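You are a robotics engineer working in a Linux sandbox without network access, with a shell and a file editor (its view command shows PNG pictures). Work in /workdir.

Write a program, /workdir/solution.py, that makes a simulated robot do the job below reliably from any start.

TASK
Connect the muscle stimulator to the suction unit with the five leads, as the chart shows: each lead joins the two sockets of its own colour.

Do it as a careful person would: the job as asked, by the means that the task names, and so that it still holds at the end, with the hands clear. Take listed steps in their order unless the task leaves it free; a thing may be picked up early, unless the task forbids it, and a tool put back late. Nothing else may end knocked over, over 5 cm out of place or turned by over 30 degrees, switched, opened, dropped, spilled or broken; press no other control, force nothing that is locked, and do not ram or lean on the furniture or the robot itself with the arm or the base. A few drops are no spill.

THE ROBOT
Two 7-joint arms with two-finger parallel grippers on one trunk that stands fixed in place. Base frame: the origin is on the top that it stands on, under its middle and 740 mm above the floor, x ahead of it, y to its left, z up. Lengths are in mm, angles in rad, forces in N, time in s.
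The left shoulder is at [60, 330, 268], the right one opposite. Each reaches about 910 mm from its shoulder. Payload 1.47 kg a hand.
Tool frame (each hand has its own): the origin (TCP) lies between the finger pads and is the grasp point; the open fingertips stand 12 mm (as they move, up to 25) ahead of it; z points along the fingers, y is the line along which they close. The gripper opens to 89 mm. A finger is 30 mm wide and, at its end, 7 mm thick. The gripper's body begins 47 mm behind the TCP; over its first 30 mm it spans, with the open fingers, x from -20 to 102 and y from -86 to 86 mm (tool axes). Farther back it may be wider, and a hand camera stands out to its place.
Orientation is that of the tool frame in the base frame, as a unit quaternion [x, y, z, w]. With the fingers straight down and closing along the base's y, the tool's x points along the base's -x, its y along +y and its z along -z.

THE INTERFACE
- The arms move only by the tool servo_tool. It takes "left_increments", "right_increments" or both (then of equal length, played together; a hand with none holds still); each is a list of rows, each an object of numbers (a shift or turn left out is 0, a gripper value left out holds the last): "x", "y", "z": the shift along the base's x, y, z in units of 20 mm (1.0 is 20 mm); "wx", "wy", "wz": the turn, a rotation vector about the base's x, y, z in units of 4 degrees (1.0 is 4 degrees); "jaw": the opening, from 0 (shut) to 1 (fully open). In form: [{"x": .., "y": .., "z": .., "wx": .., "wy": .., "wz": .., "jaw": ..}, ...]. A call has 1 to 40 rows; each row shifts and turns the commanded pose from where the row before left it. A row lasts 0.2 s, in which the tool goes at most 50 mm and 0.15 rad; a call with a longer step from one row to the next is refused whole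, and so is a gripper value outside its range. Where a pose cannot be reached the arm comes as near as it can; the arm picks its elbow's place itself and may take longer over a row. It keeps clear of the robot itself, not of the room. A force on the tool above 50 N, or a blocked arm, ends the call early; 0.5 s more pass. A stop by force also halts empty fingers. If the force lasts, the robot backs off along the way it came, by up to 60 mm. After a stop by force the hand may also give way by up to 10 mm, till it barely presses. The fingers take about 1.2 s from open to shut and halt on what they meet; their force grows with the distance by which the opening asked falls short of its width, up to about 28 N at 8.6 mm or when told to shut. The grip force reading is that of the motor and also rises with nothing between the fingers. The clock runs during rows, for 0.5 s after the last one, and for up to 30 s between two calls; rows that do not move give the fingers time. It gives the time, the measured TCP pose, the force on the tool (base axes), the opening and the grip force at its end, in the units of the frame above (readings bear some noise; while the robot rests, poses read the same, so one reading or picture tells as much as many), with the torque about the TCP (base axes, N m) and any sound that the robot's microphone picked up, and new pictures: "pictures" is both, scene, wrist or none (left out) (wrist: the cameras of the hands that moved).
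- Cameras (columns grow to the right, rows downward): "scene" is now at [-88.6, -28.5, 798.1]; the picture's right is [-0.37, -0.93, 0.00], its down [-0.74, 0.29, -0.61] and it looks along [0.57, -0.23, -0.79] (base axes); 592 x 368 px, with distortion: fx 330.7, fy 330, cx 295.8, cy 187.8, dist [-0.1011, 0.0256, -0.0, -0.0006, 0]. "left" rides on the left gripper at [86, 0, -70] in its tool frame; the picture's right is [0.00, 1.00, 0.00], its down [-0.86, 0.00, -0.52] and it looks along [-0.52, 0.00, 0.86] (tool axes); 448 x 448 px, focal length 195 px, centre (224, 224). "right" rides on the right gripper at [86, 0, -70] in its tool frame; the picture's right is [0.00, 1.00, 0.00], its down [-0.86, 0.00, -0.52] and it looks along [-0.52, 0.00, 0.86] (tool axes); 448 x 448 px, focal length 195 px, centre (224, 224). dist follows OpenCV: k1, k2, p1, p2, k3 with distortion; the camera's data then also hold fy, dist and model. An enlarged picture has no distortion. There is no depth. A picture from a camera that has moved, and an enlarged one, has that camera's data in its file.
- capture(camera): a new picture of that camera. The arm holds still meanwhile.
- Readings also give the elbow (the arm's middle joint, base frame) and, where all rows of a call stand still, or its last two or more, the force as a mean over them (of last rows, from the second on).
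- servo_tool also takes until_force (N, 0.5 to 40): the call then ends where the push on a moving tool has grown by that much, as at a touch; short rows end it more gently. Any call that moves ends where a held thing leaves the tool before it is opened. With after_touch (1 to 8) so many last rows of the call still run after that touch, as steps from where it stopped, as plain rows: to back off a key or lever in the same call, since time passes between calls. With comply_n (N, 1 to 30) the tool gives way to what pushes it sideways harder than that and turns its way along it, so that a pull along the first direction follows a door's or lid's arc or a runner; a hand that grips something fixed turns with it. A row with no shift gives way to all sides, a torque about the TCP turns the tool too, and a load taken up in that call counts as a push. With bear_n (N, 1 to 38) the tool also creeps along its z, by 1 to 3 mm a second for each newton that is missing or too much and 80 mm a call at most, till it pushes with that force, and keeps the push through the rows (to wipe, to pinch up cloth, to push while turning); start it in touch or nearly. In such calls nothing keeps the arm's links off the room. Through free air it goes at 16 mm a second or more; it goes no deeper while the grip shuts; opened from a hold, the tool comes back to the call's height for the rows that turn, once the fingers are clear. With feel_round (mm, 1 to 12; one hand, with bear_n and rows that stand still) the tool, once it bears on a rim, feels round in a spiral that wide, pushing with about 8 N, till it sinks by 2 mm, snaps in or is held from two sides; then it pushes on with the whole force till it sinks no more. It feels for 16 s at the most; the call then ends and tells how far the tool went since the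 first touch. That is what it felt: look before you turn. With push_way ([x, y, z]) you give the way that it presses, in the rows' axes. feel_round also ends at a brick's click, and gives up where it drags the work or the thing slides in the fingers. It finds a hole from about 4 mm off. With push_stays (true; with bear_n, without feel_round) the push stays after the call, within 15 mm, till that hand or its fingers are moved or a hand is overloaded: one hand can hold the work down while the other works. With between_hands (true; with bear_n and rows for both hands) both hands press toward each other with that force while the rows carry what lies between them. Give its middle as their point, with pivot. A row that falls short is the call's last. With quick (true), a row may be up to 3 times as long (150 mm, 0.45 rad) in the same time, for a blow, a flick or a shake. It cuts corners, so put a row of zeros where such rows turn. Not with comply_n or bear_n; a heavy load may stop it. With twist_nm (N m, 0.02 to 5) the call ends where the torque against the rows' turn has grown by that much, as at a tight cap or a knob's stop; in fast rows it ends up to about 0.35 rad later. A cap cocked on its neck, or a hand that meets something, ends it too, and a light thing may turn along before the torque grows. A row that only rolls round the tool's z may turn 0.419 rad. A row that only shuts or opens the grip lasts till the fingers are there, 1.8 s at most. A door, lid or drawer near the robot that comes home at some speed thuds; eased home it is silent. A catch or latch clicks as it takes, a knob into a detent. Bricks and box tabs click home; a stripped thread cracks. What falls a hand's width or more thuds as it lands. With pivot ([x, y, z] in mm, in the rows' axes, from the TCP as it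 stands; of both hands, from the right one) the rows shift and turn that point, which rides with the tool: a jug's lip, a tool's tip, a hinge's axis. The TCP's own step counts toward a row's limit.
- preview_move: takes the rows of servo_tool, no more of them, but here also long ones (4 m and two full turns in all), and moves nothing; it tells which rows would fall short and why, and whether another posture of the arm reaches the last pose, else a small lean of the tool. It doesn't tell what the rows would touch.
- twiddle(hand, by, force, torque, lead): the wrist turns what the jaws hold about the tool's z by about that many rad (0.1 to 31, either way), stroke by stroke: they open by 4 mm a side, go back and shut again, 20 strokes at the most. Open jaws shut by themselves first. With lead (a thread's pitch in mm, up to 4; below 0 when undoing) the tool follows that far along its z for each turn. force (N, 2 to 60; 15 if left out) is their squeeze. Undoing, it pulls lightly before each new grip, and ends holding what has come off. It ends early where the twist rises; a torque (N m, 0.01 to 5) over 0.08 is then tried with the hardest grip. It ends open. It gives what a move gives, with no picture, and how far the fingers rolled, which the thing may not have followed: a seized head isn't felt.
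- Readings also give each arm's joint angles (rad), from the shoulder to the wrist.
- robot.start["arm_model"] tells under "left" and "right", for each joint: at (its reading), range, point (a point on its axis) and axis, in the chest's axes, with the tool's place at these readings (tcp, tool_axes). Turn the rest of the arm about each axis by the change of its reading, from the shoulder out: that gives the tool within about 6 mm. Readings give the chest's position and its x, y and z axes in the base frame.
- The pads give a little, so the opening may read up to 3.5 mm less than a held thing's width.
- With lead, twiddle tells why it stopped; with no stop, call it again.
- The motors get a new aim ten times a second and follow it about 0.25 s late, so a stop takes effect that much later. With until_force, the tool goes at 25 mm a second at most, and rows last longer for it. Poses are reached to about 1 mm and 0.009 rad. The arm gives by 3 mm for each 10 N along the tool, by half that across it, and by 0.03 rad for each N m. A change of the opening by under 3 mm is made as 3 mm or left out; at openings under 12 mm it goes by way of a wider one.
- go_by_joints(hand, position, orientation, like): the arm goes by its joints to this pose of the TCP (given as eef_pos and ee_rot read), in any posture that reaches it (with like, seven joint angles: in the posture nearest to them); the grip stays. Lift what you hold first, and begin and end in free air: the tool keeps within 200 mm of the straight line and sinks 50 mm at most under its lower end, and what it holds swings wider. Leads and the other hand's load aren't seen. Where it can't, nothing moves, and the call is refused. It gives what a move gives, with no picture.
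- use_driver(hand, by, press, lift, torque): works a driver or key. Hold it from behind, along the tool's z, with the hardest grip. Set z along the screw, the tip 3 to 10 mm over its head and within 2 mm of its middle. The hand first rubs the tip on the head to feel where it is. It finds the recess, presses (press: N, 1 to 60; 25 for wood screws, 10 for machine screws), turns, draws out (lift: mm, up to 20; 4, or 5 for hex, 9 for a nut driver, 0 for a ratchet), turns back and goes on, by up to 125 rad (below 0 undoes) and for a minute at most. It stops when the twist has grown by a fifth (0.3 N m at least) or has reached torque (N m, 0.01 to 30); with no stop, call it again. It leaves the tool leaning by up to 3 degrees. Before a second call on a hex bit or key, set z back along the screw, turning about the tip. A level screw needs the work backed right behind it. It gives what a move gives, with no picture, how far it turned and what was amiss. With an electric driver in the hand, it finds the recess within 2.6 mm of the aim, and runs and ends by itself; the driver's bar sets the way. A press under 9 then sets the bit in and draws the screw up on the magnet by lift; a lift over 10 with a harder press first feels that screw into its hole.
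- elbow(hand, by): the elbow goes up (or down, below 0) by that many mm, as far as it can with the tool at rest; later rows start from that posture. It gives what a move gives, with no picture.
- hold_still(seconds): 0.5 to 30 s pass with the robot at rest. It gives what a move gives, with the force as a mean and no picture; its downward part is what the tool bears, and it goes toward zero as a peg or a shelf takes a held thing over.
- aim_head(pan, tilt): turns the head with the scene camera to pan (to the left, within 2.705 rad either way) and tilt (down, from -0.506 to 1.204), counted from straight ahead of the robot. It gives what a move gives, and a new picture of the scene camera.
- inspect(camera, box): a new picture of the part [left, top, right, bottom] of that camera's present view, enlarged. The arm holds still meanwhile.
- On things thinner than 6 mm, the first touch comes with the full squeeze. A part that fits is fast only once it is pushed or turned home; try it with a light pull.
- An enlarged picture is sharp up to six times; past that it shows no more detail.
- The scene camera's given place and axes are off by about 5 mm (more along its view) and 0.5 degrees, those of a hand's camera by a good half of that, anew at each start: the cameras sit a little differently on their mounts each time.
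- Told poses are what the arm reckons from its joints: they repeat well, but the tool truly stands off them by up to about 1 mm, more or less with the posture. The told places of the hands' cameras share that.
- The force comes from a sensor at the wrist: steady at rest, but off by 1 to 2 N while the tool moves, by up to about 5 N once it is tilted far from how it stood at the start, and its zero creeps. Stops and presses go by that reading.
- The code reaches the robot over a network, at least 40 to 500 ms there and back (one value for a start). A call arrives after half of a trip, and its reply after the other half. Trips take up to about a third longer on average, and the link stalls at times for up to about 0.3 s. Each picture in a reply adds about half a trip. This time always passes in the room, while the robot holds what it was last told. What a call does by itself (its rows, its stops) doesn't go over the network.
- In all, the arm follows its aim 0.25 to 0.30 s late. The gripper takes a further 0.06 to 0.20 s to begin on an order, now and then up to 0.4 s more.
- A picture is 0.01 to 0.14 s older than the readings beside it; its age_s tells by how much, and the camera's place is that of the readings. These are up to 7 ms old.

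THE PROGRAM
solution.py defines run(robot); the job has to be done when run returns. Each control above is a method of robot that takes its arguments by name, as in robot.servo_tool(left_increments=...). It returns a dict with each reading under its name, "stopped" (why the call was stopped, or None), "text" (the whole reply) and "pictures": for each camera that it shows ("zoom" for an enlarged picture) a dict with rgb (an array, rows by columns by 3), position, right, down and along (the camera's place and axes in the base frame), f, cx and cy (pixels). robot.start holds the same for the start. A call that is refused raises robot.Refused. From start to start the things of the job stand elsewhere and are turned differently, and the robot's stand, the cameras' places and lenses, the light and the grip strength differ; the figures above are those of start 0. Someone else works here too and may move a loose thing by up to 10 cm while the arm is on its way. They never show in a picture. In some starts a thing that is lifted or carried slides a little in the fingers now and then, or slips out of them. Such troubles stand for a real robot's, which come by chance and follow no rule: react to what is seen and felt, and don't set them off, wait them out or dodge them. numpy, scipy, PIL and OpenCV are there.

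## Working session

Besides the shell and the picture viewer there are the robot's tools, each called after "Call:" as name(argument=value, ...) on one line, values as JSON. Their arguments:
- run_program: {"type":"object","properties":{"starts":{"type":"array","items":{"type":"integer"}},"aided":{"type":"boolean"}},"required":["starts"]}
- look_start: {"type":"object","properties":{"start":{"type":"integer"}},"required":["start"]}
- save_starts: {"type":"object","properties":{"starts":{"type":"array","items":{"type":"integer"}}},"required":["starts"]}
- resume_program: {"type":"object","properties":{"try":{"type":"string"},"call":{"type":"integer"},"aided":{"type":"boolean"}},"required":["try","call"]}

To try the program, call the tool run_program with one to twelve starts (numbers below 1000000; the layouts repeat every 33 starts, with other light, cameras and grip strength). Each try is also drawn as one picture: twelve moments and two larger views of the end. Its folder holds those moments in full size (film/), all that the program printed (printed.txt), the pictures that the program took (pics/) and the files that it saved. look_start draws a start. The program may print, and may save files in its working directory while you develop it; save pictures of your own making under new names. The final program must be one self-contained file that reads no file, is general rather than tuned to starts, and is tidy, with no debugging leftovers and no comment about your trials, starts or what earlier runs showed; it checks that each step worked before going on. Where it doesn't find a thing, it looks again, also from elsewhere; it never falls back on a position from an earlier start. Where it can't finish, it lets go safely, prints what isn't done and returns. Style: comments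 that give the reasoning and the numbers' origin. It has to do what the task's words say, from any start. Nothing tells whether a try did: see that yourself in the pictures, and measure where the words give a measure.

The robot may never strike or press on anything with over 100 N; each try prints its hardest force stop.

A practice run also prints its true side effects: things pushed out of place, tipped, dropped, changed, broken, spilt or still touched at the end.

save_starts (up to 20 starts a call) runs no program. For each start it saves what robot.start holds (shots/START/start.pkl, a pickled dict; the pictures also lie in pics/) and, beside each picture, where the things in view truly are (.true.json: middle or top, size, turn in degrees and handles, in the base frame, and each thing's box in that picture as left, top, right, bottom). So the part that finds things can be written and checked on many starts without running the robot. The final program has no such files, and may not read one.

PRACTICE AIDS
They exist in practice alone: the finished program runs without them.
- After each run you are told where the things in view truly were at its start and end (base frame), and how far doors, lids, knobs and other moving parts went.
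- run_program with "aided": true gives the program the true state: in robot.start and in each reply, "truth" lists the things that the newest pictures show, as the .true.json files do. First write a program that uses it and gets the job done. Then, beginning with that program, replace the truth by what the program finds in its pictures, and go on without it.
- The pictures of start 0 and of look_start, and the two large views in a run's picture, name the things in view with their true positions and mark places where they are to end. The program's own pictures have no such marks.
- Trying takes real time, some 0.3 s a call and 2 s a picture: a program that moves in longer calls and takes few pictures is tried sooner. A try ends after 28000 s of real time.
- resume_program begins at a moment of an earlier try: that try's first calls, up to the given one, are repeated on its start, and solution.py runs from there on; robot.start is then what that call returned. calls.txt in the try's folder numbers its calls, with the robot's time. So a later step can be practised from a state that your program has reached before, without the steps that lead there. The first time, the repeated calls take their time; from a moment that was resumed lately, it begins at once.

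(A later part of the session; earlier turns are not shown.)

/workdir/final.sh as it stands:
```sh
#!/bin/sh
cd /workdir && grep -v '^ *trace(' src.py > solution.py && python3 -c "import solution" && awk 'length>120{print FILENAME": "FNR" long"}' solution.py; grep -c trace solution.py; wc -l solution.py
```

Call:
run_program(starts=[1019,1085,1118,1151,1061,1062])

```text
start 1019: the program ran to its end; ended at 630 s after 343 calls; force stops 0; side effects: none; picture: runs/044_start1019/film.png
truly, at the start (base frame, mm): red lead middle [635.0, -368.0, 13.0]; red plug middle [448.0, -499.0, 17.0], turned 126.0 degrees; red plug middle [823.0, -236.0, 17.0], turned 126.0 degrees; yellow lead middle [600.0, -317.0, 13.0]; yellow plug middle [413.0, -448.0, 17.0], turned 125.0 degrees; blue lead middle [654.0, -393.0, 13.0]; blue plug middle [466.0, -524.0, 17.0], turned -59.0 degrees; blue plug middle [841.0, -262.0, 17.0], turned -56.0 degrees; green lead middle [582.0, -291.0, 13.0]; green plug middle [395.0, -423.0, 17.0], turned 125.0 degrees; black lead middle [617.0, -342.0, 13.0]; black plug middle [430.0, -474.0, 17.0], turned -86.0 degrees; black plug middle [805.0, -211.0, 17.0], turned -56.0 degrees; wiring chart middle [387.0, -21.0, 133.0], turned 15.0 degrees; muscle stimulator middle [425.0, -294.0, 59.0], turned 35.0 degrees; suction unit middle [638.0, -145.0, 59.0], turned 35.0 degrees
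truly, at the end (base frame, mm): red lead middle [578.0, -386.0, 34.0]; red plug middle [395.0, -404.0, 50.0], turned 36.0 degrees; red plug middle [645.0, -230.0, 50.0], turned 11.0 degrees; yellow lead middle [599.0, -372.0, 29.0]; yellow plug middle [431.0, -379.0, 50.0], turned 38.0 degrees; yellow plug middle [609.0, -255.0, 50.0], turned 35.0 degrees; blue lead middle [641.0, -342.0, 29.0]; blue plug middle [468.0, -354.0, 50.0], turned 44.0 degrees; blue plug middle [717.0, -180.0, 50.0], turned 32.0 degrees; green lead middle [628.0, -351.0, 28.0]; green plug middle [503.0, -329.0, 50.0], turned 170.0 degrees; green plug middle [681.0, -205.0, 50.0], turned 35.0 degrees; black lead middle [691.0, -319.0, 30.0]; black plug middle [540.0, -305.0, 50.0], turned 53.0 degrees; black plug middle [753.0, -154.0, 50.0], turned 35.0 degrees; muscle stimulator middle [428.0, -297.0, 59.0], turned 35.0 degrees
All ten plugs are home.

start 1085: the program ran to its end; ended at 653 s after 342 calls; force stops 0; side effects: none; picture: runs/044_start1085/film.png
truly, at the start (base frame, mm): red lead middle [635.0, -368.0, 13.0]; red plug middle [448.0, -499.0, 17.0], turned 126.0 degrees; red plug middle [823.0, -237.0, 17.0], turned 126.0 degrees; yellow lead middle [600.0, -318.0, 13.0]; yellow plug middle [413.0, -448.0, 17.0], turned 125.0 degrees; yellow plug middle [787.0, -186.0, 17.0], turned -56.0 degrees; blue lead middle [654.0, -394.0, 13.0]; blue plug middle [466.0, -525.0, 17.0], turned -59.0 degrees; blue plug middle [841.0, -262.0, 17.0], turned -56.0 degrees; green lead middle [582.0, -292.0, 13.0]; green plug middle [395.0, -423.0, 17.0], turned 125.0 degrees; green plug middle [770.0, -161.0, 17.0], turned -55.0 degrees; black lead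 middle [617.0, -342.0, 13.0]; black plug middle [430.0, -474.0, 17.0], turned -86.0 degrees; black plug middle [805.0, -211.0, 17.0], turned -56.0 degrees; wiring chart middle [387.0, -21.0, 133.0], turned 15.0 degrees
truly, at the end (base frame, mm): red lead middle [577.0, -387.0, 34.0]; red plug middle [396.0, -405.0, 50.0], turned 35.0 degrees; red plug middle [645.0, -231.0, 50.0], turned 16.0 degrees; yellow lead middle [600.0, -372.0, 29.0]; yellow plug middle [432.0, -381.0, 50.0], turned 45.0 degrees; yellow plug middle [609.0, -256.0, 50.0], turned 36.0 degrees; blue lead middle [640.0, -344.0, 30.0]; blue plug middle [468.0, -355.0, 50.0], turned 106.0 degrees; blue plug middle [717.0, -181.0, 50.0], turned 32.0 degrees; green lead middle [631.0, -349.0, 28.0]; green plug middle [504.0, -330.0, 50.0], turned -162.0 degrees; green plug middle [681.0, -206.0, 50.0], turned 36.0 degrees; black lead middle [692.0, -320.0, 30.0]; black plug middle [540.0, -304.0, 50.0], turned 165.0 degrees; black plug middle [753.0, -155.0, 50.0], turned 35.0 degrees; muscle stimulator middle [428.0, -298.0, 59.0], turned 35.0 degrees
All ten plugs are home.

start 1118: the program ran to its end; ended at 556 s after 345 calls; force stops 0; side effects: none; picture: runs/044_start1118/film.png
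truly, at the start (base frame, mm): red lead middle [635.0, -368.0, 13.0]; red plug middle [448.0, -499.0, 17.0], turned 126.0 degrees; red plug middle [823.0, -236.0, 17.0], turned 126.0 degrees; yellow lead middle [600.0, -317.0, 13.0]; yellow plug middle [413.0, -448.0, 17.0], turned 125.0 degrees; blue lead middle [654.0, -393.0, 13.0]; blue plug middle [466.0, -524.0, 17.0], turned -59.0 degrees; blue plug middle [841.0, -262.0, 17.0], turned -56.0 degrees; green lead middle [582.0, -291.0, 13.0]; green plug middle [395.0, -423.0, 17.0], turned 125.0 degrees; black lead middle [617.0, -342.0, 13.0]; black plug middle [430.0, -474.0, 17.0], turned -86.0 degrees; black plug middle [805.0, -211.0, 17.0], turned -56.0 degrees; muscle stimulator middle [425.0, -294.0, 59.0], turned 35.0 degrees
truly, at the end (base frame, mm): red lead middle [578.0, -385.0, 34.0]; red plug middle [396.0, -406.0, 50.0], turned 35.0 degrees; red plug middle [644.0, -230.0, 50.0], turned -134.0 degrees; yellow lead middle [600.0, -370.0, 29.0]; yellow plug middle [432.0, -380.0, 50.0], turned 45.0 degrees; yellow plug middle [609.0, -255.0, 50.0], turned 35.0 degrees; blue lead middle [637.0, -344.0, 30.0]; blue plug middle [467.0, -354.0, 50.0], turned 42.0 degrees; green lead middle [625.0, -347.0, 28.0]; green plug middle [503.0, -329.0, 50.0], turned 35.0 degrees; green plug middle [681.0, -205.0, 50.0], turned 35.0 degrees; black lead middle [691.0, -320.0, 30.0]; black plug middle [540.0, -305.0, 50.0], turned 48.0 degrees; muscle stimulator middle [428.0, -297.0, 59.0], turned 35.0 degrees; electrotherapy board middle [586.0, -296.0, 5.0], turned 35.0 degrees; wiring chart middle [387.0, -21.0, 133.0], turned 15.0 degrees
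All ten plugs are home.

start 1151: the program ran to its end; ended at 627 s after 337 calls; force stops 0; side effects: none; picture: runs/044_start1151/film.png
truly, at the start (base frame, mm): red lead middle [635.0, -368.0, 13.0]; red plug middle [448.0, -499.0, 17.0], turned 126.0 degrees; red plug middle [823.0, -237.0, 17.0], turned 126.0 degrees; yellow lead middle [600.0, -318.0, 13.0]; yellow plug middle [413.0, -448.0, 17.0], turned 125.0 degrees; blue lead middle [654.0, -394.0, 13.0]; blue plug middle [466.0, -525.0, 17.0], turned -59.0 degrees; blue plug middle [841.0, -262.0, 17.0], turned -56.0 degrees; green lead middle [582.0, -292.0, 13.0]; green plug middle [395.0, -423.0, 17.0], turned 125.0 degrees; black lead middle [617.0, -342.0, 13.0]; black plug middle [430.0, -474.0, 17.0], turned -86.0 degrees; black plug middle [805.0, -211.0, 17.0], turned -56.0 degrees; wiring chart middle [387.0, -21.0, 133.0], turned 15.0 degrees; muscle stimulator middle [425.0, -294.0, 59.0], turned 35.0 degrees
truly, at the end (base frame, mm): red lead middle [577.0, -387.0, 33.0]; red plug middle [396.0, -406.0, 50.0], turned 35.0 degrees; red plug middle [645.0, -231.0, 50.0], turned 26.0 degrees; yellow lead middle [600.0, -371.0, 30.0]; yellow plug middle [432.0, -381.0, 50.0], turned 41.0 degrees; yellow plug middle [609.0, -256.0, 50.0], turned 36.0 degrees; blue lead middle [640.0, -344.0, 30.0]; blue plug middle [468.0, -355.0, 50.0], turned 139.0 degrees; blue plug middle [717.0, -180.0, 50.0], turned 32.0 degrees; green lead middle [631.0, -348.0, 29.0]; green plug middle [503.0, -330.0, 50.0], turned 35.0 degrees; green plug middle [681.0, -205.0, 50.0], turned 36.0 degrees; black lead middle [691.0, -320.0, 30.0]; black plug middle [540.0, -304.0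, 50.0], turned -154.0 degrees; black plug middle [753.0, -155.0, 50.0], turned 35.0 degrees; muscle stimulator middle [428.0, -298.0, 59.0], turned 35.0 degrees
All ten plugs are home.

start 1061: the program ran to its end; ended at 647 s after 348 calls; force stops 0; side effects: none; picture: runs/044_start1061/film.png
truly, at the start (base frame, mm): red lead middle [405.0, -477.0, 13.0]; red plug middle [178.0, -447.0, 17.0], turned 83.0 degrees; red plug middle [632.0, -506.0, 17.0], turned 84.0 degrees; yellow lead middle [413.0, -415.0, 13.0]; yellow plug middle [186.0, -385.0, 17.0], turned 83.0 degrees; yellow plug middle [640.0, -445.0, 17.0], turned -99.0 degrees; blue lead middle [401.0, -508.0, 13.0]; blue plug middle [174.0, -477.0, 17.0], turned 85.0 degrees; blue plug middle [628.0, -537.0, 17.0], turned -99.0 degrees; green lead middle [417.0, -384.0, 13.0]; green plug middle [190.0, -354.0, 17.0], turned 83.0 degrees; green plug middle [644.0, -415.0, 17.0], turned -98.0 degrees; black lead middle [409.0, -445.0, 13.0]; black plug middle [182.0, -416.0, 17.0], turned 86.0 degrees; black plug middle [636.0, -476.0, 17.0], turned -98.0 degrees; wiring chart middle [479.0, -113.0, 133.0], turned -10.0 degrees
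truly, at the end (base frame, mm): red lead middle [350.0, -453.0, 34.0]; red plug middle [207.0, -343.0, 51.0], turned -131.0 degrees; red plug middle [509.0, -382.0, 50.0], turned -71.0 degrees; yellow lead middle [372.0, -459.0, 28.0]; yellow plug middle [250.0, -348.0, 50.0], turned 164.0 degrees; yellow plug middle [466.0, -377.0, 50.0], turned -11.0 degrees; blue lead middle [427.0, -462.0, 28.0]; blue plug middle [295.0, -354.0, 50.0], turned 16.0 degrees; blue plug middle [596.0, -393.0, 50.0], turned -11.0 degrees; green lead middle [416.0, -458.0, 26.0]; green plug middle [338.0, -359.0, 50.0], turned 161.0 degrees; green plug middle [553.0, -387.0, 50.0], turned -7.0 degrees; black lead middle [481.0, -477.0, 30.0]; black plug middle [382.0, -365.0, 50.0], turned 24.0 degrees; black plug middle [640.0, -399.0, 50.0], turned -8.0 degrees; muscle stimulator middle [304.0, -284.0, 59.0], turned -8.0 degrees
All ten plugs are home.

start 1062: the program ran to its end; ended at 546 s after 343 calls; force stops 0; side effects: none; picture: runs/044_start1062/film.png
truly, at the start (base frame, mm): red lead middle [550.0, -359.0, 13.0]; red plug middle [328.0, -415.0, 17.0], turned 105.0 degrees; red plug middle [772.0, -302.0, 17.0], turned 105.0 degrees; yellow lead middle [534.0, -299.0, 13.0]; yellow plug middle [313.0, -355.0, 17.0], turned 105.0 degrees; yellow plug middle [756.0, -242.0, 17.0], turned -77.0 degrees; blue lead middle [558.0, -389.0, 13.0]; blue plug middle [336.0, -445.0, 17.0], turned 106.0 degrees; blue plug middle [779.0, -332.0, 17.0], turned -77.0 degrees; green lead middle [527.0, -268.0, 13.0]; green plug middle [305.0, -325.0, 17.0], turned 105.0 degrees; black lead middle [542.0, -328.0, 13.0]; black plug middle [321.0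, -385.0, 17.0], turned 108.0 degrees; black plug middle [764.0, -272.0, 17.0], turned -77.0 degrees; wiring chart middle [406.0, 16.0, 133.0], turned 8.0 degrees; muscle stimulator middle [379.0, -215.0, 59.0], turned 14.0 degrees
truly, at the end (base frame, mm): red lead middle [492.0, -352.0, 34.0]; red plug middle [314.0, -307.0, 50.0], turned 14.0 degrees; red plug middle [609.0, -232.0, 50.0], turned -135.0 degrees; yellow lead middle [516.0, -348.0, 28.0]; yellow plug middle [357.0, -297.0, 50.0], turned 171.0 degrees; yellow plug middle [568.0, -244.0, 50.0], turned 15.0 degrees; blue lead middle [563.0, -335.0, 30.0]; blue plug middle [400.0, -285.0, 50.0], turned 46.0 degrees; green lead middle [547.0, -335.0, 28.0]; green plug middle [442.0, -275.0, 50.0], turned 20.0 degrees; green plug middle [652.0, -221.0, 50.0], turned 15.0 degrees; black lead middle [620.0, -332.0, 30.0]; black plug middle [485.0, -264.0, 50.0], turned 29.0 degrees; black plug middle [737.0, -200.0, 50.0], turned 14.0 degrees; muscle stimulator middle [383.0, -218.0, 59.0], turned 14.0 degrees; electrotherapy board middle [531.0, -273.0, 5.0], turned 14.0 degrees
All ten plugs are home.
```

```bash
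cd /workdir; grep -c "swing refused" runs/044_*/log.txt | tr '\n' ' '; echo; grep -h -e "stopped right" -e "^off" -e missed -e behind runs/044_*/log.txt | cut -c1-160; grep -h "^push" runs/04[04]_*/log.txt | awk '{n++; if($2=="True")k++; if($4>m)m=$4} END{print n,k,m}'; ./final.sh; cmp solution.py dev/final_v9.py && echo same; awk 'length>120' solution.py | wc -l; python3 -m pyflakes solution.py 2>&1 | head
```

```text
runs/044_start1019/log.txt:0 runs/044_start1061/log.txt:0 runs/044_start1062/log.txt:0 runs/044_start1085/log.txt:0 runs/044_start1118/log.txt:0 runs/044_start1151/log.txt:0 
stopped right stopped in row 9 (right hand): the force on the tool changed by as much as was asked; the commanded pose now lies on the row's line, as far along 
189 180 40.88
0
1150 solution.py
same
0
python3.13: No module named pyflakes
```

Call:
run_program(starts=[3300,3301,3304,3307,3308,3310,3311,3315,3321,3323,3325,3329])

```text
start 3300: the program ran to its end; ended at 689 s after 347 calls; force stops 0; side effects: none; picture: runs/045_start3300/film.png
truly, at the start (base frame, mm): red lead middle [484.0, -297.0, 13.0]; red plug middle [258.0, -328.0, 17.0], turned 98.0 degrees; red plug middle [711.0, -267.0, 17.0], turned 99.0 degrees; yellow lead middle [476.0, -236.0, 13.0]; yellow plug middle [250.0, -266.0, 17.0], turned 98.0 degrees; yellow plug middle [703.0, -205.0, 17.0], turned -83.0 degrees; blue lead middle [489.0, -329.0, 13.0]; blue plug middle [262.0, -359.0, 17.0], turned 100.0 degrees; blue plug middle [715.0, -298.0, 17.0], turned -83.0 degrees; green lead middle [472.0, -205.0, 13.0]; green plug middle [245.0, -236.0, 17.0], turned 98.0 degrees; green plug middle [699.0, -175.0, 17.0], turned -83.0 degrees; black lead middle [480.0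, -266.0, 13.0]; black plug middle [254.0, -297.0, 17.0], turned 101.0 degrees; black plug middle [707.0, -236.0, 17.0], turned -83.0 degrees; muscle stimulator middle [332.0, -135.0, 59.0], turned 8.0 degrees
truly, at the end (base frame, mm): red lead middle [427.0, -287.0, 34.0]; red plug middle [259.0, -219.0, 50.0], turned 9.0 degrees; red plug middle [560.0, -179.0, 50.0], turned 0.0 degrees; yellow lead middle [454.0, -286.0, 29.0]; yellow plug middle [302.0, -214.0, 50.0], turned 120.0 degrees; yellow plug middle [517.0, -185.0, 50.0], turned 8.0 degrees; blue lead middle [503.0, -279.0, 30.0]; blue plug middle [346.0, -209.0, 49.0], turned 82.0 degrees; green lead middle [491.0, -272.0, 27.0]; green plug middle [389.0, -202.0, 50.0], turned 14.0 degrees; green plug middle [604.0, -173.0, 50.0], turned 9.0 degrees; black lead middle [558.0, -278.0, 30.0]; black plug middle [433.0, -196.0, 50.0], turned 169.0 degrees; black plug middle [691.0, -162.0, 50.0], turned 7.0 degrees; muscle stimulator middle [337.0, -139.0, 59.0], turned 8.0 degrees; electrotherapy board middle [477.0, -211.0, 5.0], turned 8.0 degrees
All ten plugs are home.

start 3301: the program ran to its end; ended at 618 s after 341 calls; force stops 0; side effects: none; picture: runs/045_start3301/film.png
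truly, at the start (base frame, mm): red lead middle [403.0, -416.0, 13.0]; red plug middle [177.0, -381.0, 17.0], turned 82.0 degrees; red plug middle [629.0, -452.0, 17.0], turned 82.0 degrees; yellow lead middle [413.0, -355.0, 13.0]; yellow plug middle [187.0, -319.0, 17.0], turned 81.0 degrees; yellow plug middle [639.0, -391.0, 17.0], turned -100.0 degrees; blue lead middle [399.0, -447.0, 13.0]; blue plug middle [173.0, -411.0, 17.0], turned -103.0 degrees; blue plug middle [624.0, -483.0, 17.0], turned -100.0 degrees; green lead middle [418.0, -324.0, 13.0]; green plug middle [192.0, -289.0, 17.0], turned 81.0 degrees; black lead middle [408.0, -385.0, 13.0]; black plug middle [182.0, -350.0, 17.0], turned -130.0 degrees; black plug middle [634.0, -421.0, 17.0], turned -100.0 degrees; wiring chart middle [440.0, 7.0, 133.0], turned -14.0 degrees; muscle stimulator middle [303.0, -217.0, 59.0], turned -9.0 degrees
truly, at the end (base frame, mm): red lead middle [350.0, -391.0, 33.0]; red plug middle [209.0, -276.0, 50.0], turned 169.0 degrees; red plug middle [510.0, -325.0, 50.0], turned -143.0 degrees; yellow lead middle [367.0, -398.0, 27.0]; yellow plug middle [252.0, -284.0, 50.0], turned 165.0 degrees; yellow plug middle [467.0, -317.0, 50.0], turned -13.0 degrees; blue lead middle [427.0, -403.0, 28.0]; blue plug middle [297.0, -290.0, 50.0], turned 147.0 degrees; blue plug middle [596.0, -338.0, 49.0], turned -21.0 degrees; green lead middle [420.0, -399.0, 27.0]; green plug middle [339.0, -296.0, 50.0], turned 1.0 degrees; green plug middle [554.0, -331.0, 50.0], turned -8.0 degrees; black lead middle [478.0, -417.0, 30.0]; black plug middle [383.0, -303.0, 50.0], turned 109.0 degrees; black plug middle [640.0, -344.0, 50.0], turned -9.0 degrees; muscle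 stimulator middle [308.0, -221.0, 59.0], turned -9.0 degrees
All ten plugs are home.

start 3304: the program ran to its end; ended at 541 s after 341 calls; force stops 0; side effects: none; picture: runs/045_start3304/film.png
truly, at the start (base frame, mm): red lead middle [479.0, -250.0, 13.0]; red plug middle [256.0, -301.0, 17.0], turned 103.0 degrees; red plug middle [702.0, -200.0, 17.0], turned 103.0 degrees; yellow lead middle [465.0, -190.0, 13.0]; yellow plug middle [242.0, -240.0, 17.0], turned 103.0 degrees; yellow plug middle [689.0, -140.0, 17.0], turned -78.0 degrees; blue lead middle [486.0, -281.0, 13.0]; blue plug middle [263.0, -331.0, 17.0], turned -82.0 degrees; blue plug middle [709.0, -230.0, 17.0], turned -78.0 degrees; green lead middle [459.0, -159.0, 13.0]; green plug middle [235.0, -210.0, 17.0], turned 103.0 degrees; green plug middle [682.0, -110.0, 17.0], turned -78.0 degrees; black lead middle [472.0, -220.0, 13.0]; black plug middle [249.0, -270.0, 17.0], turned -109.0 degrees; black plug middle [695.0, -170.0, 17.0], turned -79.0 degrees; wiring chart middle [401.0, 113.0, 133.0], turned 15.0 degrees
truly, at the end (base frame, mm): red lead middle [418.0, -247.0, 34.0]; red plug middle [245.0, -191.0, 50.0], turned 15.0 degrees; red plug middle [542.0, -125.0, 50.0], turned -157.0 degrees; yellow lead middle [435.0, -247.0, 28.0]; yellow plug middle [288.0, -182.0, 50.0], turned -179.0 degrees; yellow plug middle [499.0, -134.0, 50.0], turned 12.0 degrees; blue lead middle [496.0, -229.0, 28.0]; blue plug middle [331.0, -172.0, 50.0], turned 29.0 degrees; blue plug middle [628.0, -107.0, 50.0], turned 9.0 degrees; green lead middle [489.0, -227.0, 27.0]; green plug middle [374.0, -163.0, 50.0], turned 18.0 degrees; green plug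 middle [586.0, -115.0, 50.0], turned 15.0 degrees; black lead middle [550.0, -225.0, 31.0]; black plug middle [417.0, -154.0, 50.0], turned 19.0 degrees; black plug middle [671.0, -96.0, 50.0], turned 12.0 degrees; muscle stimulator middle [316.0, -104.0, 59.0], turned 13.0 degrees
All ten plugs are home.

start 3307: the program ran to its end; ended at 562 s after 363 calls; force stops 0; side effects: none; picture: runs/045_start3307/film.png
truly, at the start (base frame, mm): red lead middle [490.0, -283.0, 13.0]; red plug middle [267.0, -330.0, 17.0], turned 102.0 degrees; red plug middle [714.0, -236.0, 17.0], turned 102.0 degrees; yellow lead middle [477.0, -222.0, 13.0]; yellow plug middle [254.0, -269.0, 17.0], turned 102.0 degrees; yellow plug middle [702.0, -175.0, 17.0], turned -79.0 degrees; blue lead middle [497.0, -313.0, 13.0]; blue plug middle [273.0, -360.0, 17.0], turned -83.0 degrees; blue plug middle [721.0, -266.0, 17.0], turned -79.0 degrees; green lead middle [471.0, -192.0, 13.0]; green plug middle [248.0, -239.0, 17.0], turned 102.0 degrees; green plug middle [695.0, -145.0, 17.0], turned -78.0 degrees; black lead middle [484.0, -252.0, 13.0]; black plug middle [260.0, -299.0, 17.0], turned -110.0 degrees; black plug middle [708.0, -205.0, 17.0], turned -80.0 degrees; muscle stimulator middle [326.0, -132.0, 59.0], turned 12.0 degrees
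truly, at the end (base frame, mm): red lead middle [431.0, -278.0, 34.0]; red plug middle [258.0, -220.0, 50.0], turned 15.0 degrees; red plug middle [556.0, -158.0, 50.0], turned -20.0 degrees; yellow lead middle [451.0, -278.0, 28.0]; yellow plug middle [301.0, -212.0, 50.0], turned 135.0 degrees; yellow plug middle [513.0, -167.0, 50.0], turned 12.0 degrees; blue lead middle [509.0, -261.0, 28.0]; blue plug middle [344.0, -202.0, 50.0], turned 24.0 degrees; blue plug middle [642.0, -140.0, 50.0], turned 8.0 degrees; green lead middle [502.0, -260.0, 27.0]; green plug middle [387.0, -193.0, 50.0], turned 27.0 degrees; green plug middle [599.0, -149.0, 50.0], turned 13.0 degrees; black lead middle [561.0, -258.0, 31.0]; black plug middle [430.0, -185.0, 50.0], turned 19.0 degrees; black plug middle [685.0, -131.0, 50.0], turned 12.0 degrees; muscle stimulator middle [330.0, -134.0, 59.0], turned 12.0 degrees
All ten plugs are home.

start 3308: the program ran to its end; ended at 639 s after 344 calls; force stops 0; side effects: none; picture: runs/045_start3308/film.png
truly, at the start (base frame, mm): red lead middle [489.0, -387.0, 13.0]; red plug middle [264.0, -427.0, 17.0], turned 101.0 degrees; red plug middle [714.0, -347.0, 17.0], turned 101.0 degrees; yellow lead middle [478.0, -327.0, 13.0]; yellow plug middle [253.0, -366.0, 17.0], turned 100.0 degrees; yellow plug middle [703.0, -286.0, 17.0], turned -81.0 degrees; blue lead middle [495.0, -418.0, 13.0]; blue plug middle [269.0, -458.0, 17.0], turned -84.0 degrees; blue plug middle [720.0, -378.0, 17.0], turned -81.0 degrees; green lead middle [473.0, -296.0, 13.0]; green plug middle [248.0, -336.0, 17.0], turned 100.0 degrees; black lead middle [483.0, -356.0, 13.0]; black plug middle [258.0, -397.0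, 17.0], turned -111.0 degrees; black plug middle [709.0, -317.0, 17.0], turned -81.0 degrees; wiring chart middle [424.0, 1.0, 133.0], turned 12.0 degrees; muscle stimulator middle [329.0, -232.0, 59.0], turned 10.0 degrees
truly, at the end (base frame, mm): red lead middle [429.0, -382.0, 33.0]; red plug middle [258.0, -320.0, 50.0], turned 12.0 degrees; red plug middle [558.0, -267.0, 50.0], turned -10.0 degrees; yellow lead middle [450.0, -381.0, 27.0]; yellow plug middle [301.0, -312.0, 50.0], turned 41.0 degrees; yellow plug middle [515.0, -274.0, 50.0], turned 9.0 degrees; blue lead middle [507.0, -368.0, 28.0]; blue plug middle [345.0, -305.0, 50.0], turned 152.0 degrees; green lead middle [498.0, -364.0, 27.0]; green plug middle [388.0, -296.0, 50.0], turned -174.0 degrees; green plug middle [602.0, -259.0, 50.0], turned 13.0 degrees; black lead middle [559.0, -366.0, 30.0]; black plug middle [432.0, -290.0, 50.0], turned 176.0 degrees; muscle stimulator middle [333.0, -236.0, 59.0], turned 10.0 degrees; electrotherapy board middle [476.0, -302.0, 5.0], turned 10.0 degrees; suction unit middle [589.0, -191.0, 59.0], turned 10.0 degrees
All ten plugs are home.

start 3310: the program ran to its end; ended at 539 s after 342 calls; force stops 0; side effects: none; picture: runs/045_start3310/film.png
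truly, at the start (base frame, mm): red lead middle [493.0, -255.0, 13.0]; red plug middle [266.0, -280.0, 17.0], turned 97.0 degrees; red plug middle [721.0, -230.0, 17.0], turned 97.0 degrees; yellow lead middle [486.0, -194.0, 13.0]; yellow plug middle [259.0, -219.0, 17.0], turned 97.0 degrees; yellow plug middle [714.0, -169.0, 17.0], turned -85.0 degrees; blue lead middle [497.0, -286.0, 13.0]; blue plug middle [269.0, -311.0, 17.0], turned -88.0 degrees; blue plug middle [724.0, -261.0, 17.0], turned -84.0 degrees; green lead middle [483.0, -163.0, 13.0]; green plug middle [256.0, -188.0, 17.0], turned 97.0 degrees; green plug middle [710.0, -138.0, 17.0], turned -84.0 degrees; black lead middle [489.0, -224.0, 13.0]; black plug middle [262.0, -249.0, 17.0], turned -115.0 degrees; black plug middle [717.0, -199.0, 17.0], turned -85.0 degrees; wiring chart middle [430.0, 147.0, 133.0], turned 19.0 degrees
truly, at the end (base frame, mm): red lead middle [434.0, -245.0, 33.0]; red plug middle [268.0, -171.0, 50.0], turned 6.0 degrees; red plug middle [571.0, -137.0, 50.0], turned -145.0 degrees; yellow lead middle [462.0, -244.0, 30.0]; yellow plug middle [312.0, -165.0, 50.0], turned 23.0 degrees; yellow plug middle [527.0, -142.0, 50.0], turned 6.0 degrees; blue lead middle [512.0, -235.0, 28.0]; blue plug middle [356.0, -162.0, 49.0], turned 99.0 degrees; blue plug middle [658.0, -128.0, 50.0], turned 2.0 degrees; green lead middle [501.0, -230.0, 27.0]; green plug middle [399.0, -156.0, 50.0], turned 12.0 degrees; green plug middle [615.0, -132.0, 50.0], turned 7.0 degrees; black lead middle [559.0, -234.0, 30.0]; black plug middle [443.0, -151.0, 50.0], turned 27.0 degrees; black plug middle [701.0, -123.0, 50.0], turned 5.0 degrees; muscle stimulator middle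 [348.0, -92.0, 59.0], turned 6.0 degrees
All ten plugs are home.

start 3311: the program ran to its end; ended at 649 s after 345 calls; force stops 0; side effects: none; picture: runs/045_start3311/film.png
truly, at the start (base frame, mm): red lead middle [522.0, -317.0, 13.0]; red plug middle [298.0, -363.0, 17.0], turned 102.0 degrees; red plug middle [746.0, -271.0, 17.0], turned 102.0 degrees; yellow lead middle [509.0, -257.0, 13.0]; yellow plug middle [286.0, -303.0, 17.0], turned 102.0 degrees; yellow plug middle [734.0, -210.0, 17.0], turned -79.0 degrees; blue lead middle [529.0, -348.0, 13.0]; blue plug middle [304.0, -394.0, 17.0], turned -83.0 degrees; blue plug middle [752.0, -301.0, 17.0], turned -79.0 degrees; green lead middle [503.0, -226.0, 13.0]; green plug middle [279.0, -272.0, 17.0], turned 102.0 degrees; green plug middle [727.0, -180.0, 17.0], turned -79.0 degrees; black lead middle [515.0, -286.0, 13.0]; black plug middle [292.0, -333.0, 17.0], turned -110.0 degrees; black plug middle [740.0, -241.0, 17.0], turned -80.0 degrees; muscle stimulator middle [358.0, -166.0, 59.0], turned 12.0 degrees
truly, at the end (base frame, mm): red lead middle [462.0, -314.0, 33.0]; red plug middle [290.0, -255.0, 50.0], turned 13.0 degrees; red plug middle [588.0, -194.0, 50.0], turned -48.0 degrees; yellow lead middle [485.0, -312.0, 29.0]; yellow plug middle [333.0, -247.0, 50.0], turned 177.0 degrees; yellow plug middle [545.0, -203.0, 50.0], turned 11.0 degrees; blue lead middle [540.0, -297.0, 28.0]; blue plug middle [377.0, -238.0, 50.0], turned 134.0 degrees; blue plug middle [674.0, -177.0, 50.0], turned 4.0 degrees; green lead middle [531.0, -296.0, 26.0]; green plug middle [419.0, -229.0, 50.0], turned -173.0 degrees; green plug middle [631.0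, -185.0, 50.0], turned 13.0 degrees; black lead middle [588.0, -293.0, 30.0]; black plug middle [462.0, -221.0, 50.0], turned 175.0 degrees; black plug middle [717.0, -168.0, 50.0], turned 10.0 degrees; muscle stimulator middle [362.0, -170.0, 59.0], turned 12.0 degrees
All ten plugs are home.

start 3315: the program ran to its end; ended at 647 s after 346 calls; force stops 0; side effects: none; picture: runs/045_start3315/film.png
truly, at the start (base frame, mm): red lead middle [495.0, -332.0, 13.0]; red plug middle [268.0, -361.0, 17.0], turned 98.0 degrees; red plug middle [721.0, -302.0, 17.0], turned 98.0 degrees; yellow lead middle [486.0, -271.0, 13.0]; yellow plug middle [260.0, -300.0, 17.0], turned 98.0 degrees; yellow plug middle [714.0, -241.0, 17.0], turned -84.0 degrees; blue lead middle [499.0, -363.0, 13.0]; blue plug middle [272.0, -392.0, 17.0], turned -87.0 degrees; blue plug middle [725.0, -333.0, 17.0], turned -83.0 degrees; green lead middle [483.0, -239.0, 13.0]; green plug middle [256.0, -269.0, 17.0], turned 98.0 degrees; green plug middle [710.0, -210.0, 17.0], turned -83.0 degrees; black lead middle [490.0, -301.0, 13.0]; black plug middle [264.0, -330.0, 17.0], turned -114.0 degrees; black plug middle [717.0, -272.0, 17.0], turned -84.0 degrees; wiring chart middle [431.0, 75.0, 133.0], turned 15.0 degrees
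truly, at the end (base frame, mm): red lead middle [435.0, -324.0, 34.0]; red plug middle [268.0, -253.0, 50.0], turned 9.0 degrees; red plug middle [570.0, -214.0, 50.0], turned -162.0 degrees; yellow lead middle [453.0, -325.0, 28.0]; yellow plug middle [312.0, -247.0, 50.0], turned 18.0 degrees; yellow plug middle [527.0, -219.0, 50.0], turned 7.0 degrees; blue lead middle [513.0, -313.0, 29.0]; blue plug middle [356.0, -241.0, 50.0], turned 19.0 degrees; blue plug middle [657.0, -203.0, 50.0], turned 4.0 degrees; green lead middle [505.0, -310.0, 27.0]; green plug middle [399.0, -236.0, 50.0], turned 12.0 degrees; green plug middle [614.0, -208.0, 50.0], turned 8.0 degrees; black lead middle [569.0, -314.0, 30.0]; black plug middle [443.0, -231.0, 50.0], turned 14.0 degrees; black plug middle [701.0, -197.0, 50.0], turned 7.0 degrees; muscle stimulator middle [347.0, -173.0, 59.0], turned 7.0 degrees
All ten plugs are home.

start 3321: the program ran to its end; ended at 634 s after 345 calls; force stops 0; side effects: none; picture: runs/045_start3321/film.png
truly, at the start (base frame, mm): red lead middle [485.0, -363.0, 13.0]; red plug middle [257.0, -383.0, 17.0], turned 95.0 degrees; red plug middle [712.0, -343.0, 17.0], turned 96.0 degrees; yellow lead middle [479.0, -301.0, 13.0]; yellow plug middle [251.0, -321.0, 17.0], turned 95.0 degrees; yellow plug middle [707.0, -281.0, 17.0], turned -86.0 degrees; blue lead middle [488.0, -394.0, 13.0]; blue plug middle [259.0, -413.0, 17.0], turned 97.0 degrees; blue plug middle [715.0, -374.0, 17.0], turned -86.0 degrees; green lead middle [477.0, -270.0, 13.0]; green plug middle [249.0, -290.0, 17.0], turned 95.0 degrees; green plug middle [704.0, -250.0, 17.0], turned -85.0 degrees; black lead middle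 [481.0, -331.0, 13.0]; black plug middle [254.0, -352.0, 17.0], turned 99.0 degrees; black plug middle [710.0, -312.0, 17.0], turned -86.0 degrees; wiring chart middle [463.0, 29.0, 133.0], turned 14.0 degrees
truly, at the end (base frame, mm): red lead middle [425.0, -352.0, 34.0]; red plug middle [262.0, -274.0, 50.0], turned 9.0 degrees; red plug middle [565.0, -248.0, 50.0], turned -24.0 degrees; yellow lead middle [446.0, -352.0, 28.0]; yellow plug middle [305.0, -271.0, 50.0], turned 147.0 degrees; yellow plug middle [521.0, -251.0, 50.0], turned 4.0 degrees; blue lead middle [505.0, -344.0, 28.0]; blue plug middle [350.0, -266.0, 50.0], turned 167.0 degrees; blue plug middle [652.0, -240.0, 50.0], turned -2.0 degrees; green lead middle [497.0, -340.0, 27.0]; green plug middle [393.0, -263.0, 50.0], turned 24.0 degrees; green plug middle [609.0, -244.0, 50.0], turned 6.0 degrees; black lead middle [559.0, -347.0, 31.0]; black plug middle [437.0, -259.0, 50.0], turned 61.0 degrees; black plug middle [696.0, -236.0, 50.0], turned 5.0 degrees; muscle stimulator middle [344.0, -197.0, 59.0], turned 5.0 degrees
All ten plugs are home.

start 3323: the program ran to its end; ended at 577 s after 340 calls; force stops 0; side effects: none; picture: runs/045_start3323/film.png
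truly, at the start (base frame, mm): red lead middle [448.0, -312.0, 13.0]; red plug middle [219.0, -317.0, 17.0], turned 92.0 degrees; red plug middle [676.0, -307.0, 17.0], turned 92.0 degrees; yellow lead middle [446.0, -250.0, 13.0]; yellow plug middle [218.0, -255.0, 17.0], turned 92.0 degrees; yellow plug middle [675.0, -245.0, 17.0], turned -90.0 degrees; blue lead middle [449.0, -343.0, 13.0]; blue plug middle [220.0, -348.0, 17.0], turned -93.0 degrees; blue plug middle [677.0, -338.0, 17.0], turned -90.0 degrees; green lead middle [446.0, -219.0, 13.0]; green plug middle [217.0, -224.0, 17.0], turned 92.0 degrees; green plug middle [674.0, -214.0, 17.0], turned -89.0 degrees; black lead middle [447.0, -280.0, 13.0]; black plug middle [218.0, -286.0, 17.0], turned -120.0 degrees; black plug middle [676.0, -276.0, 17.0], turned -90.0 degrees; muscle stimulator middle [314.0, -134.0, 59.0], turned 1.0 degrees
truly, at the end (base frame, mm): red lead middle [389.0, -296.0, 33.0]; red plug middle [231.0, -208.0, 50.0], turned 26.0 degrees; red plug middle [536.0, -201.0, 50.0], turned -9.0 degrees; yellow lead middle [407.0, -301.0, 27.0]; yellow plug middle [275.0, -207.0, 50.0], turned 174.0 degrees; yellow plug middle [492.0, -202.0, 50.0], turned -3.0 degrees; blue lead middle [467.0, -293.0, 28.0]; blue plug middle [320.0, -206.0, 50.0], turned 69.0 degrees; blue plug middle [623.0, -200.0, 50.0], turned -3.0 degrees; green lead middle [459.0, -294.0, 26.0]; green plug middle [363.0, -206.0, 50.0], turned 117.0 degrees; green plug middle [580.0, -200.0, 50.0], turned 2.0 degrees; black lead middle [522.0, -300.0, 30.0]; black plug middle [407.0, -204.0, 50.0], turned 93.0 degrees; muscle stimulator middle [318.0, -136.0, 59.0], turned 1.0 degrees; electrotherapy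 board middle [450.0, -224.0, 5.0], turned 1.0 degrees
All ten plugs are home.

start 3325: the program ran to its end; ended at 559 s after 346 calls; force stops 0; side effects: none; picture: runs/045_start3325/film.png
truly, at the start (base frame, mm): red lead middle [489.0, -395.0, 13.0]; red plug middle [262.0, -428.0, 17.0], turned 99.0 degrees; red plug middle [715.0, -361.0, 17.0], turned 99.0 degrees; yellow lead middle [479.0, -334.0, 13.0]; yellow plug middle [253.0, -367.0, 17.0], turned 99.0 degrees; yellow plug middle [706.0, -300.0, 17.0], turned -83.0 degrees; blue lead middle [493.0, -426.0, 13.0]; blue plug middle [267.0, -459.0, 17.0], turned -86.0 degrees; blue plug middle [719.0, -392.0, 17.0], turned -82.0 degrees; green lead middle [475.0, -303.0, 13.0]; green plug middle [249.0, -336.0, 17.0], turned 99.0 degrees; black lead middle [483.0, -364.0, 13.0]; black plug middle [258.0, -398.0, 17.0], turned -113.0 degrees; black plug middle [710.0, -330.0, 17.0], turned -83.0 degrees; wiring chart middle [393.0, -24.0, 133.0], turned 12.0 degrees; suction unit middle [591.0, -197.0, 59.0], turned 8.0 degrees
truly, at the end (base frame, mm): red lead middle [428.0, -388.0, 33.0]; red plug middle [260.0, -320.0, 50.0], turned 15.0 degrees; red plug middle [560.0, -275.0, 50.0], turned -161.0 degrees; yellow lead middle [448.0, -386.0, 28.0]; yellow plug middle [303.0, -313.0, 50.0], turned 27.0 degrees; yellow plug middle [517.0, -281.0, 50.0], turned 8.0 degrees; blue lead middle [506.0, -374.0, 28.0]; blue plug middle [347.0, -306.0, 50.0], turned 37.0 degrees; blue plug middle [647.0, -262.0, 50.0], turned 6.0 degrees; green lead middle [498.0, -371.0, 27.0]; green plug middle [390.0, -300.0, 50.0], turned 175.0 degrees; green plug middle [604.0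, -268.0, 50.0], turned 10.0 degrees; black lead middle [560.0, -375.0, 30.0]; black plug middle [433.0, -294.0, 50.0], turned 66.0 degrees; black plug middle [691.0, -256.0, 50.0], turned 8.0 degrees; muscle stimulator middle [336.0, -238.0, 59.0], turned 8.0 degrees
All ten plugs are home.

start 3329: the program ran to its end; ended at 663 s after 358 calls; force stops 0; side effects: none; picture: runs/045_start3329/film.png
truly, at the start (base frame, mm): red lead middle [635.0, -368.0, 13.0]; red plug middle [448.0, -499.0, 17.0], turned 126.0 degrees; red plug middle [823.0, -237.0, 17.0], turned 126.0 degrees; yellow lead middle [600.0, -318.0, 13.0]; yellow plug middle [413.0, -448.0, 17.0], turned 125.0 degrees; yellow plug middle [787.0, -186.0, 17.0], turned -56.0 degrees; blue lead middle [654.0, -394.0, 13.0]; blue plug middle [466.0, -525.0, 17.0], turned -59.0 degrees; blue plug middle [841.0, -262.0, 17.0], turned -56.0 degrees; green lead middle [582.0, -292.0, 13.0]; green plug middle [395.0, -423.0, 17.0], turned 125.0 degrees; black lead middle [617.0, -342.0, 13.0]; black plug middle [430.0, -474.0, 17.0], turned -86.0 degrees; black plug middle [805.0, -211.0, 17.0], turned -56.0 degrees; wiring chart middle [387.0, -21.0, 133.0], turned 15.0 degrees; muscle stimulator middle [425.0, -294.0, 59.0], turned 35.0 degrees
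truly, at the end (base frame, mm): red lead middle [576.0, -392.0, 34.0]; red plug middle [396.0, -405.0, 50.0], turned 35.0 degrees; red plug middle [645.0, -231.0, 50.0], turned -113.0 degrees; yellow lead middle [593.0, -381.0, 28.0]; yellow plug middle [431.0, -380.0, 50.0], turned -149.0 degrees; yellow plug middle [609.0, -256.0, 50.0], turned 34.0 degrees; blue lead middle [640.0, -345.0, 28.0]; blue plug middle [468.0, -355.0, 50.0], turned 106.0 degrees; blue plug middle [717.0, -180.0, 50.0], turned 29.0 degrees; green lead middle [630.0, -349.0, 27.0]; green plug middle [503.0, -330.0, 50.0], turned -157.0 degrees; green plug middle [681.0, -205.0, 50.0], turned 36.0 degrees; black lead middle [692.0, -320.0, 31.0]; black plug middle [540.0, -304.0, 50.0], turned 45.0 degrees; black plug middle [753.0, -155.0, 50.0], turned 35.0 degrees; muscle stimulator middle [428.0, -298.0, 59.0], turned 35.0 degrees
All ten plugs are home.
```

```bash
cd /workdir && cmp solution.py runs/045_start3329/solution.py && echo "solution.py is the tested file" && python3 - <<'E'
from PIL import Image, ImageDraw
import glob
runs=sorted(glob.glob('runs/045_*'))
W=Image.new('RGB',(4*400,6*200))
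for i,r in enumerate(runs):
    fs=sorted(glob.glob(r+'/pics/*zoom.png'),key=lambda f:int(f.split('/')[-1].split('_')[0]))[-2:]
    for j,f in enumerate(fs):
        im=Image.open(f).convert('RGB').crop((24,190,424,390)); ImageDraw.Draw(im).text((3,3),r[-4:],fill=(255,0,255))
        W.paste(im,((i%2*2+j)*400,i//2*200))
W.save('v/final_panels.png')
E
grep -n -i -E "open\(|trace|debug|truth|trial|earlier run|start [0-9]" solution.py
```

```text
solution.py is the tested file
464:            trial = Unit(place, self.colours)
465:            radial = trial.circle(range(0, 360, 15))
466:            return np.vstack([trial.socket(c) + DISC_R * radial for c in self.colours]), np.tile(radial, (5, 1))
752:            trial = Grip(grip.centre + k[:3], grip.tilt + k[3])
753:            outline = plug_outline(pose.at(trial.centre), pose.R @ trial.axis, view.eye)
```

View /workdir/v/final_panels.png

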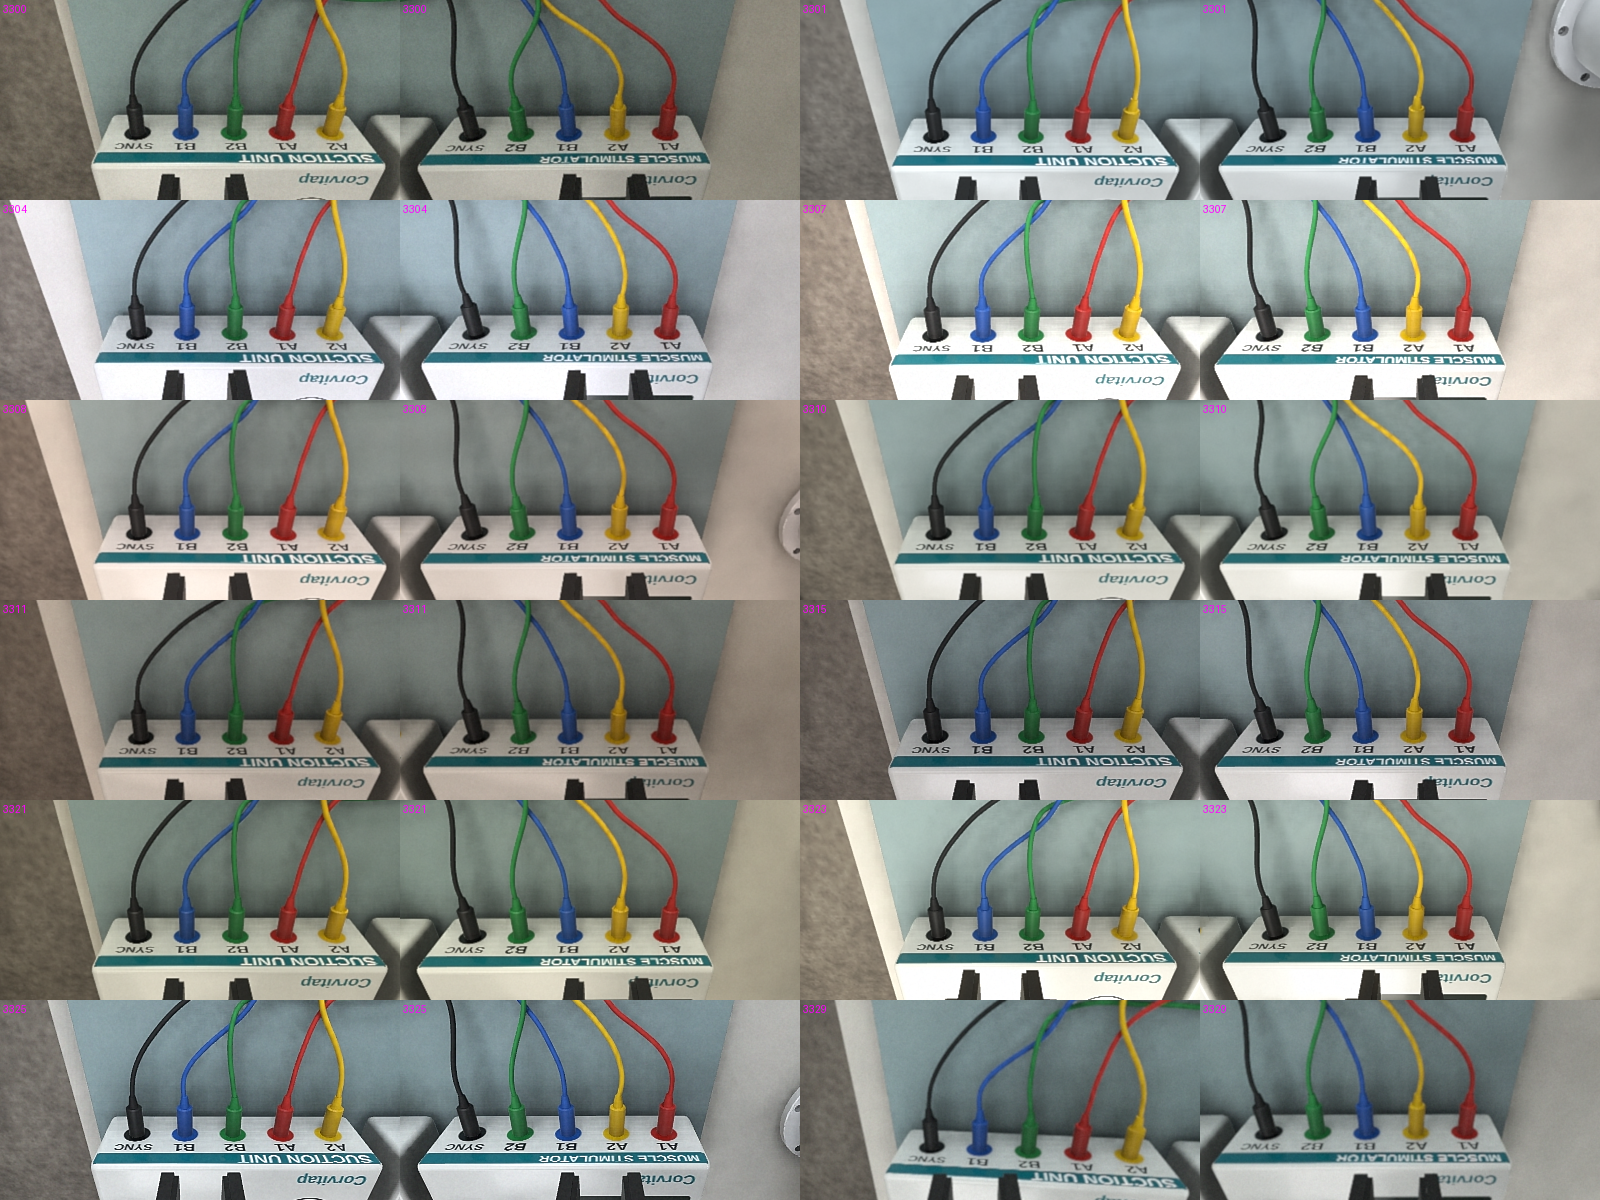

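View /workdir/runs/045_start3308/film.png

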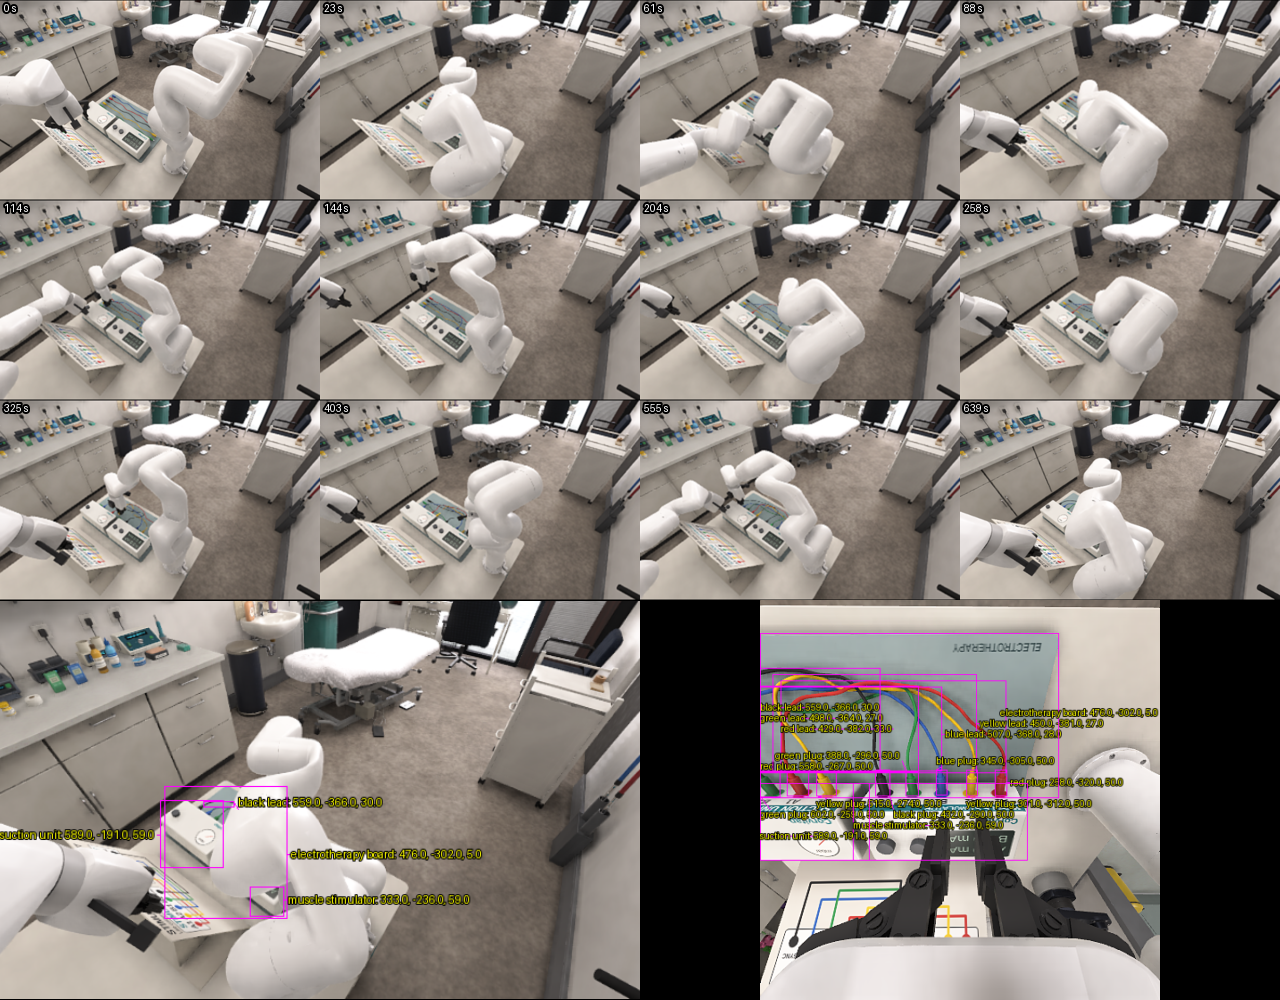

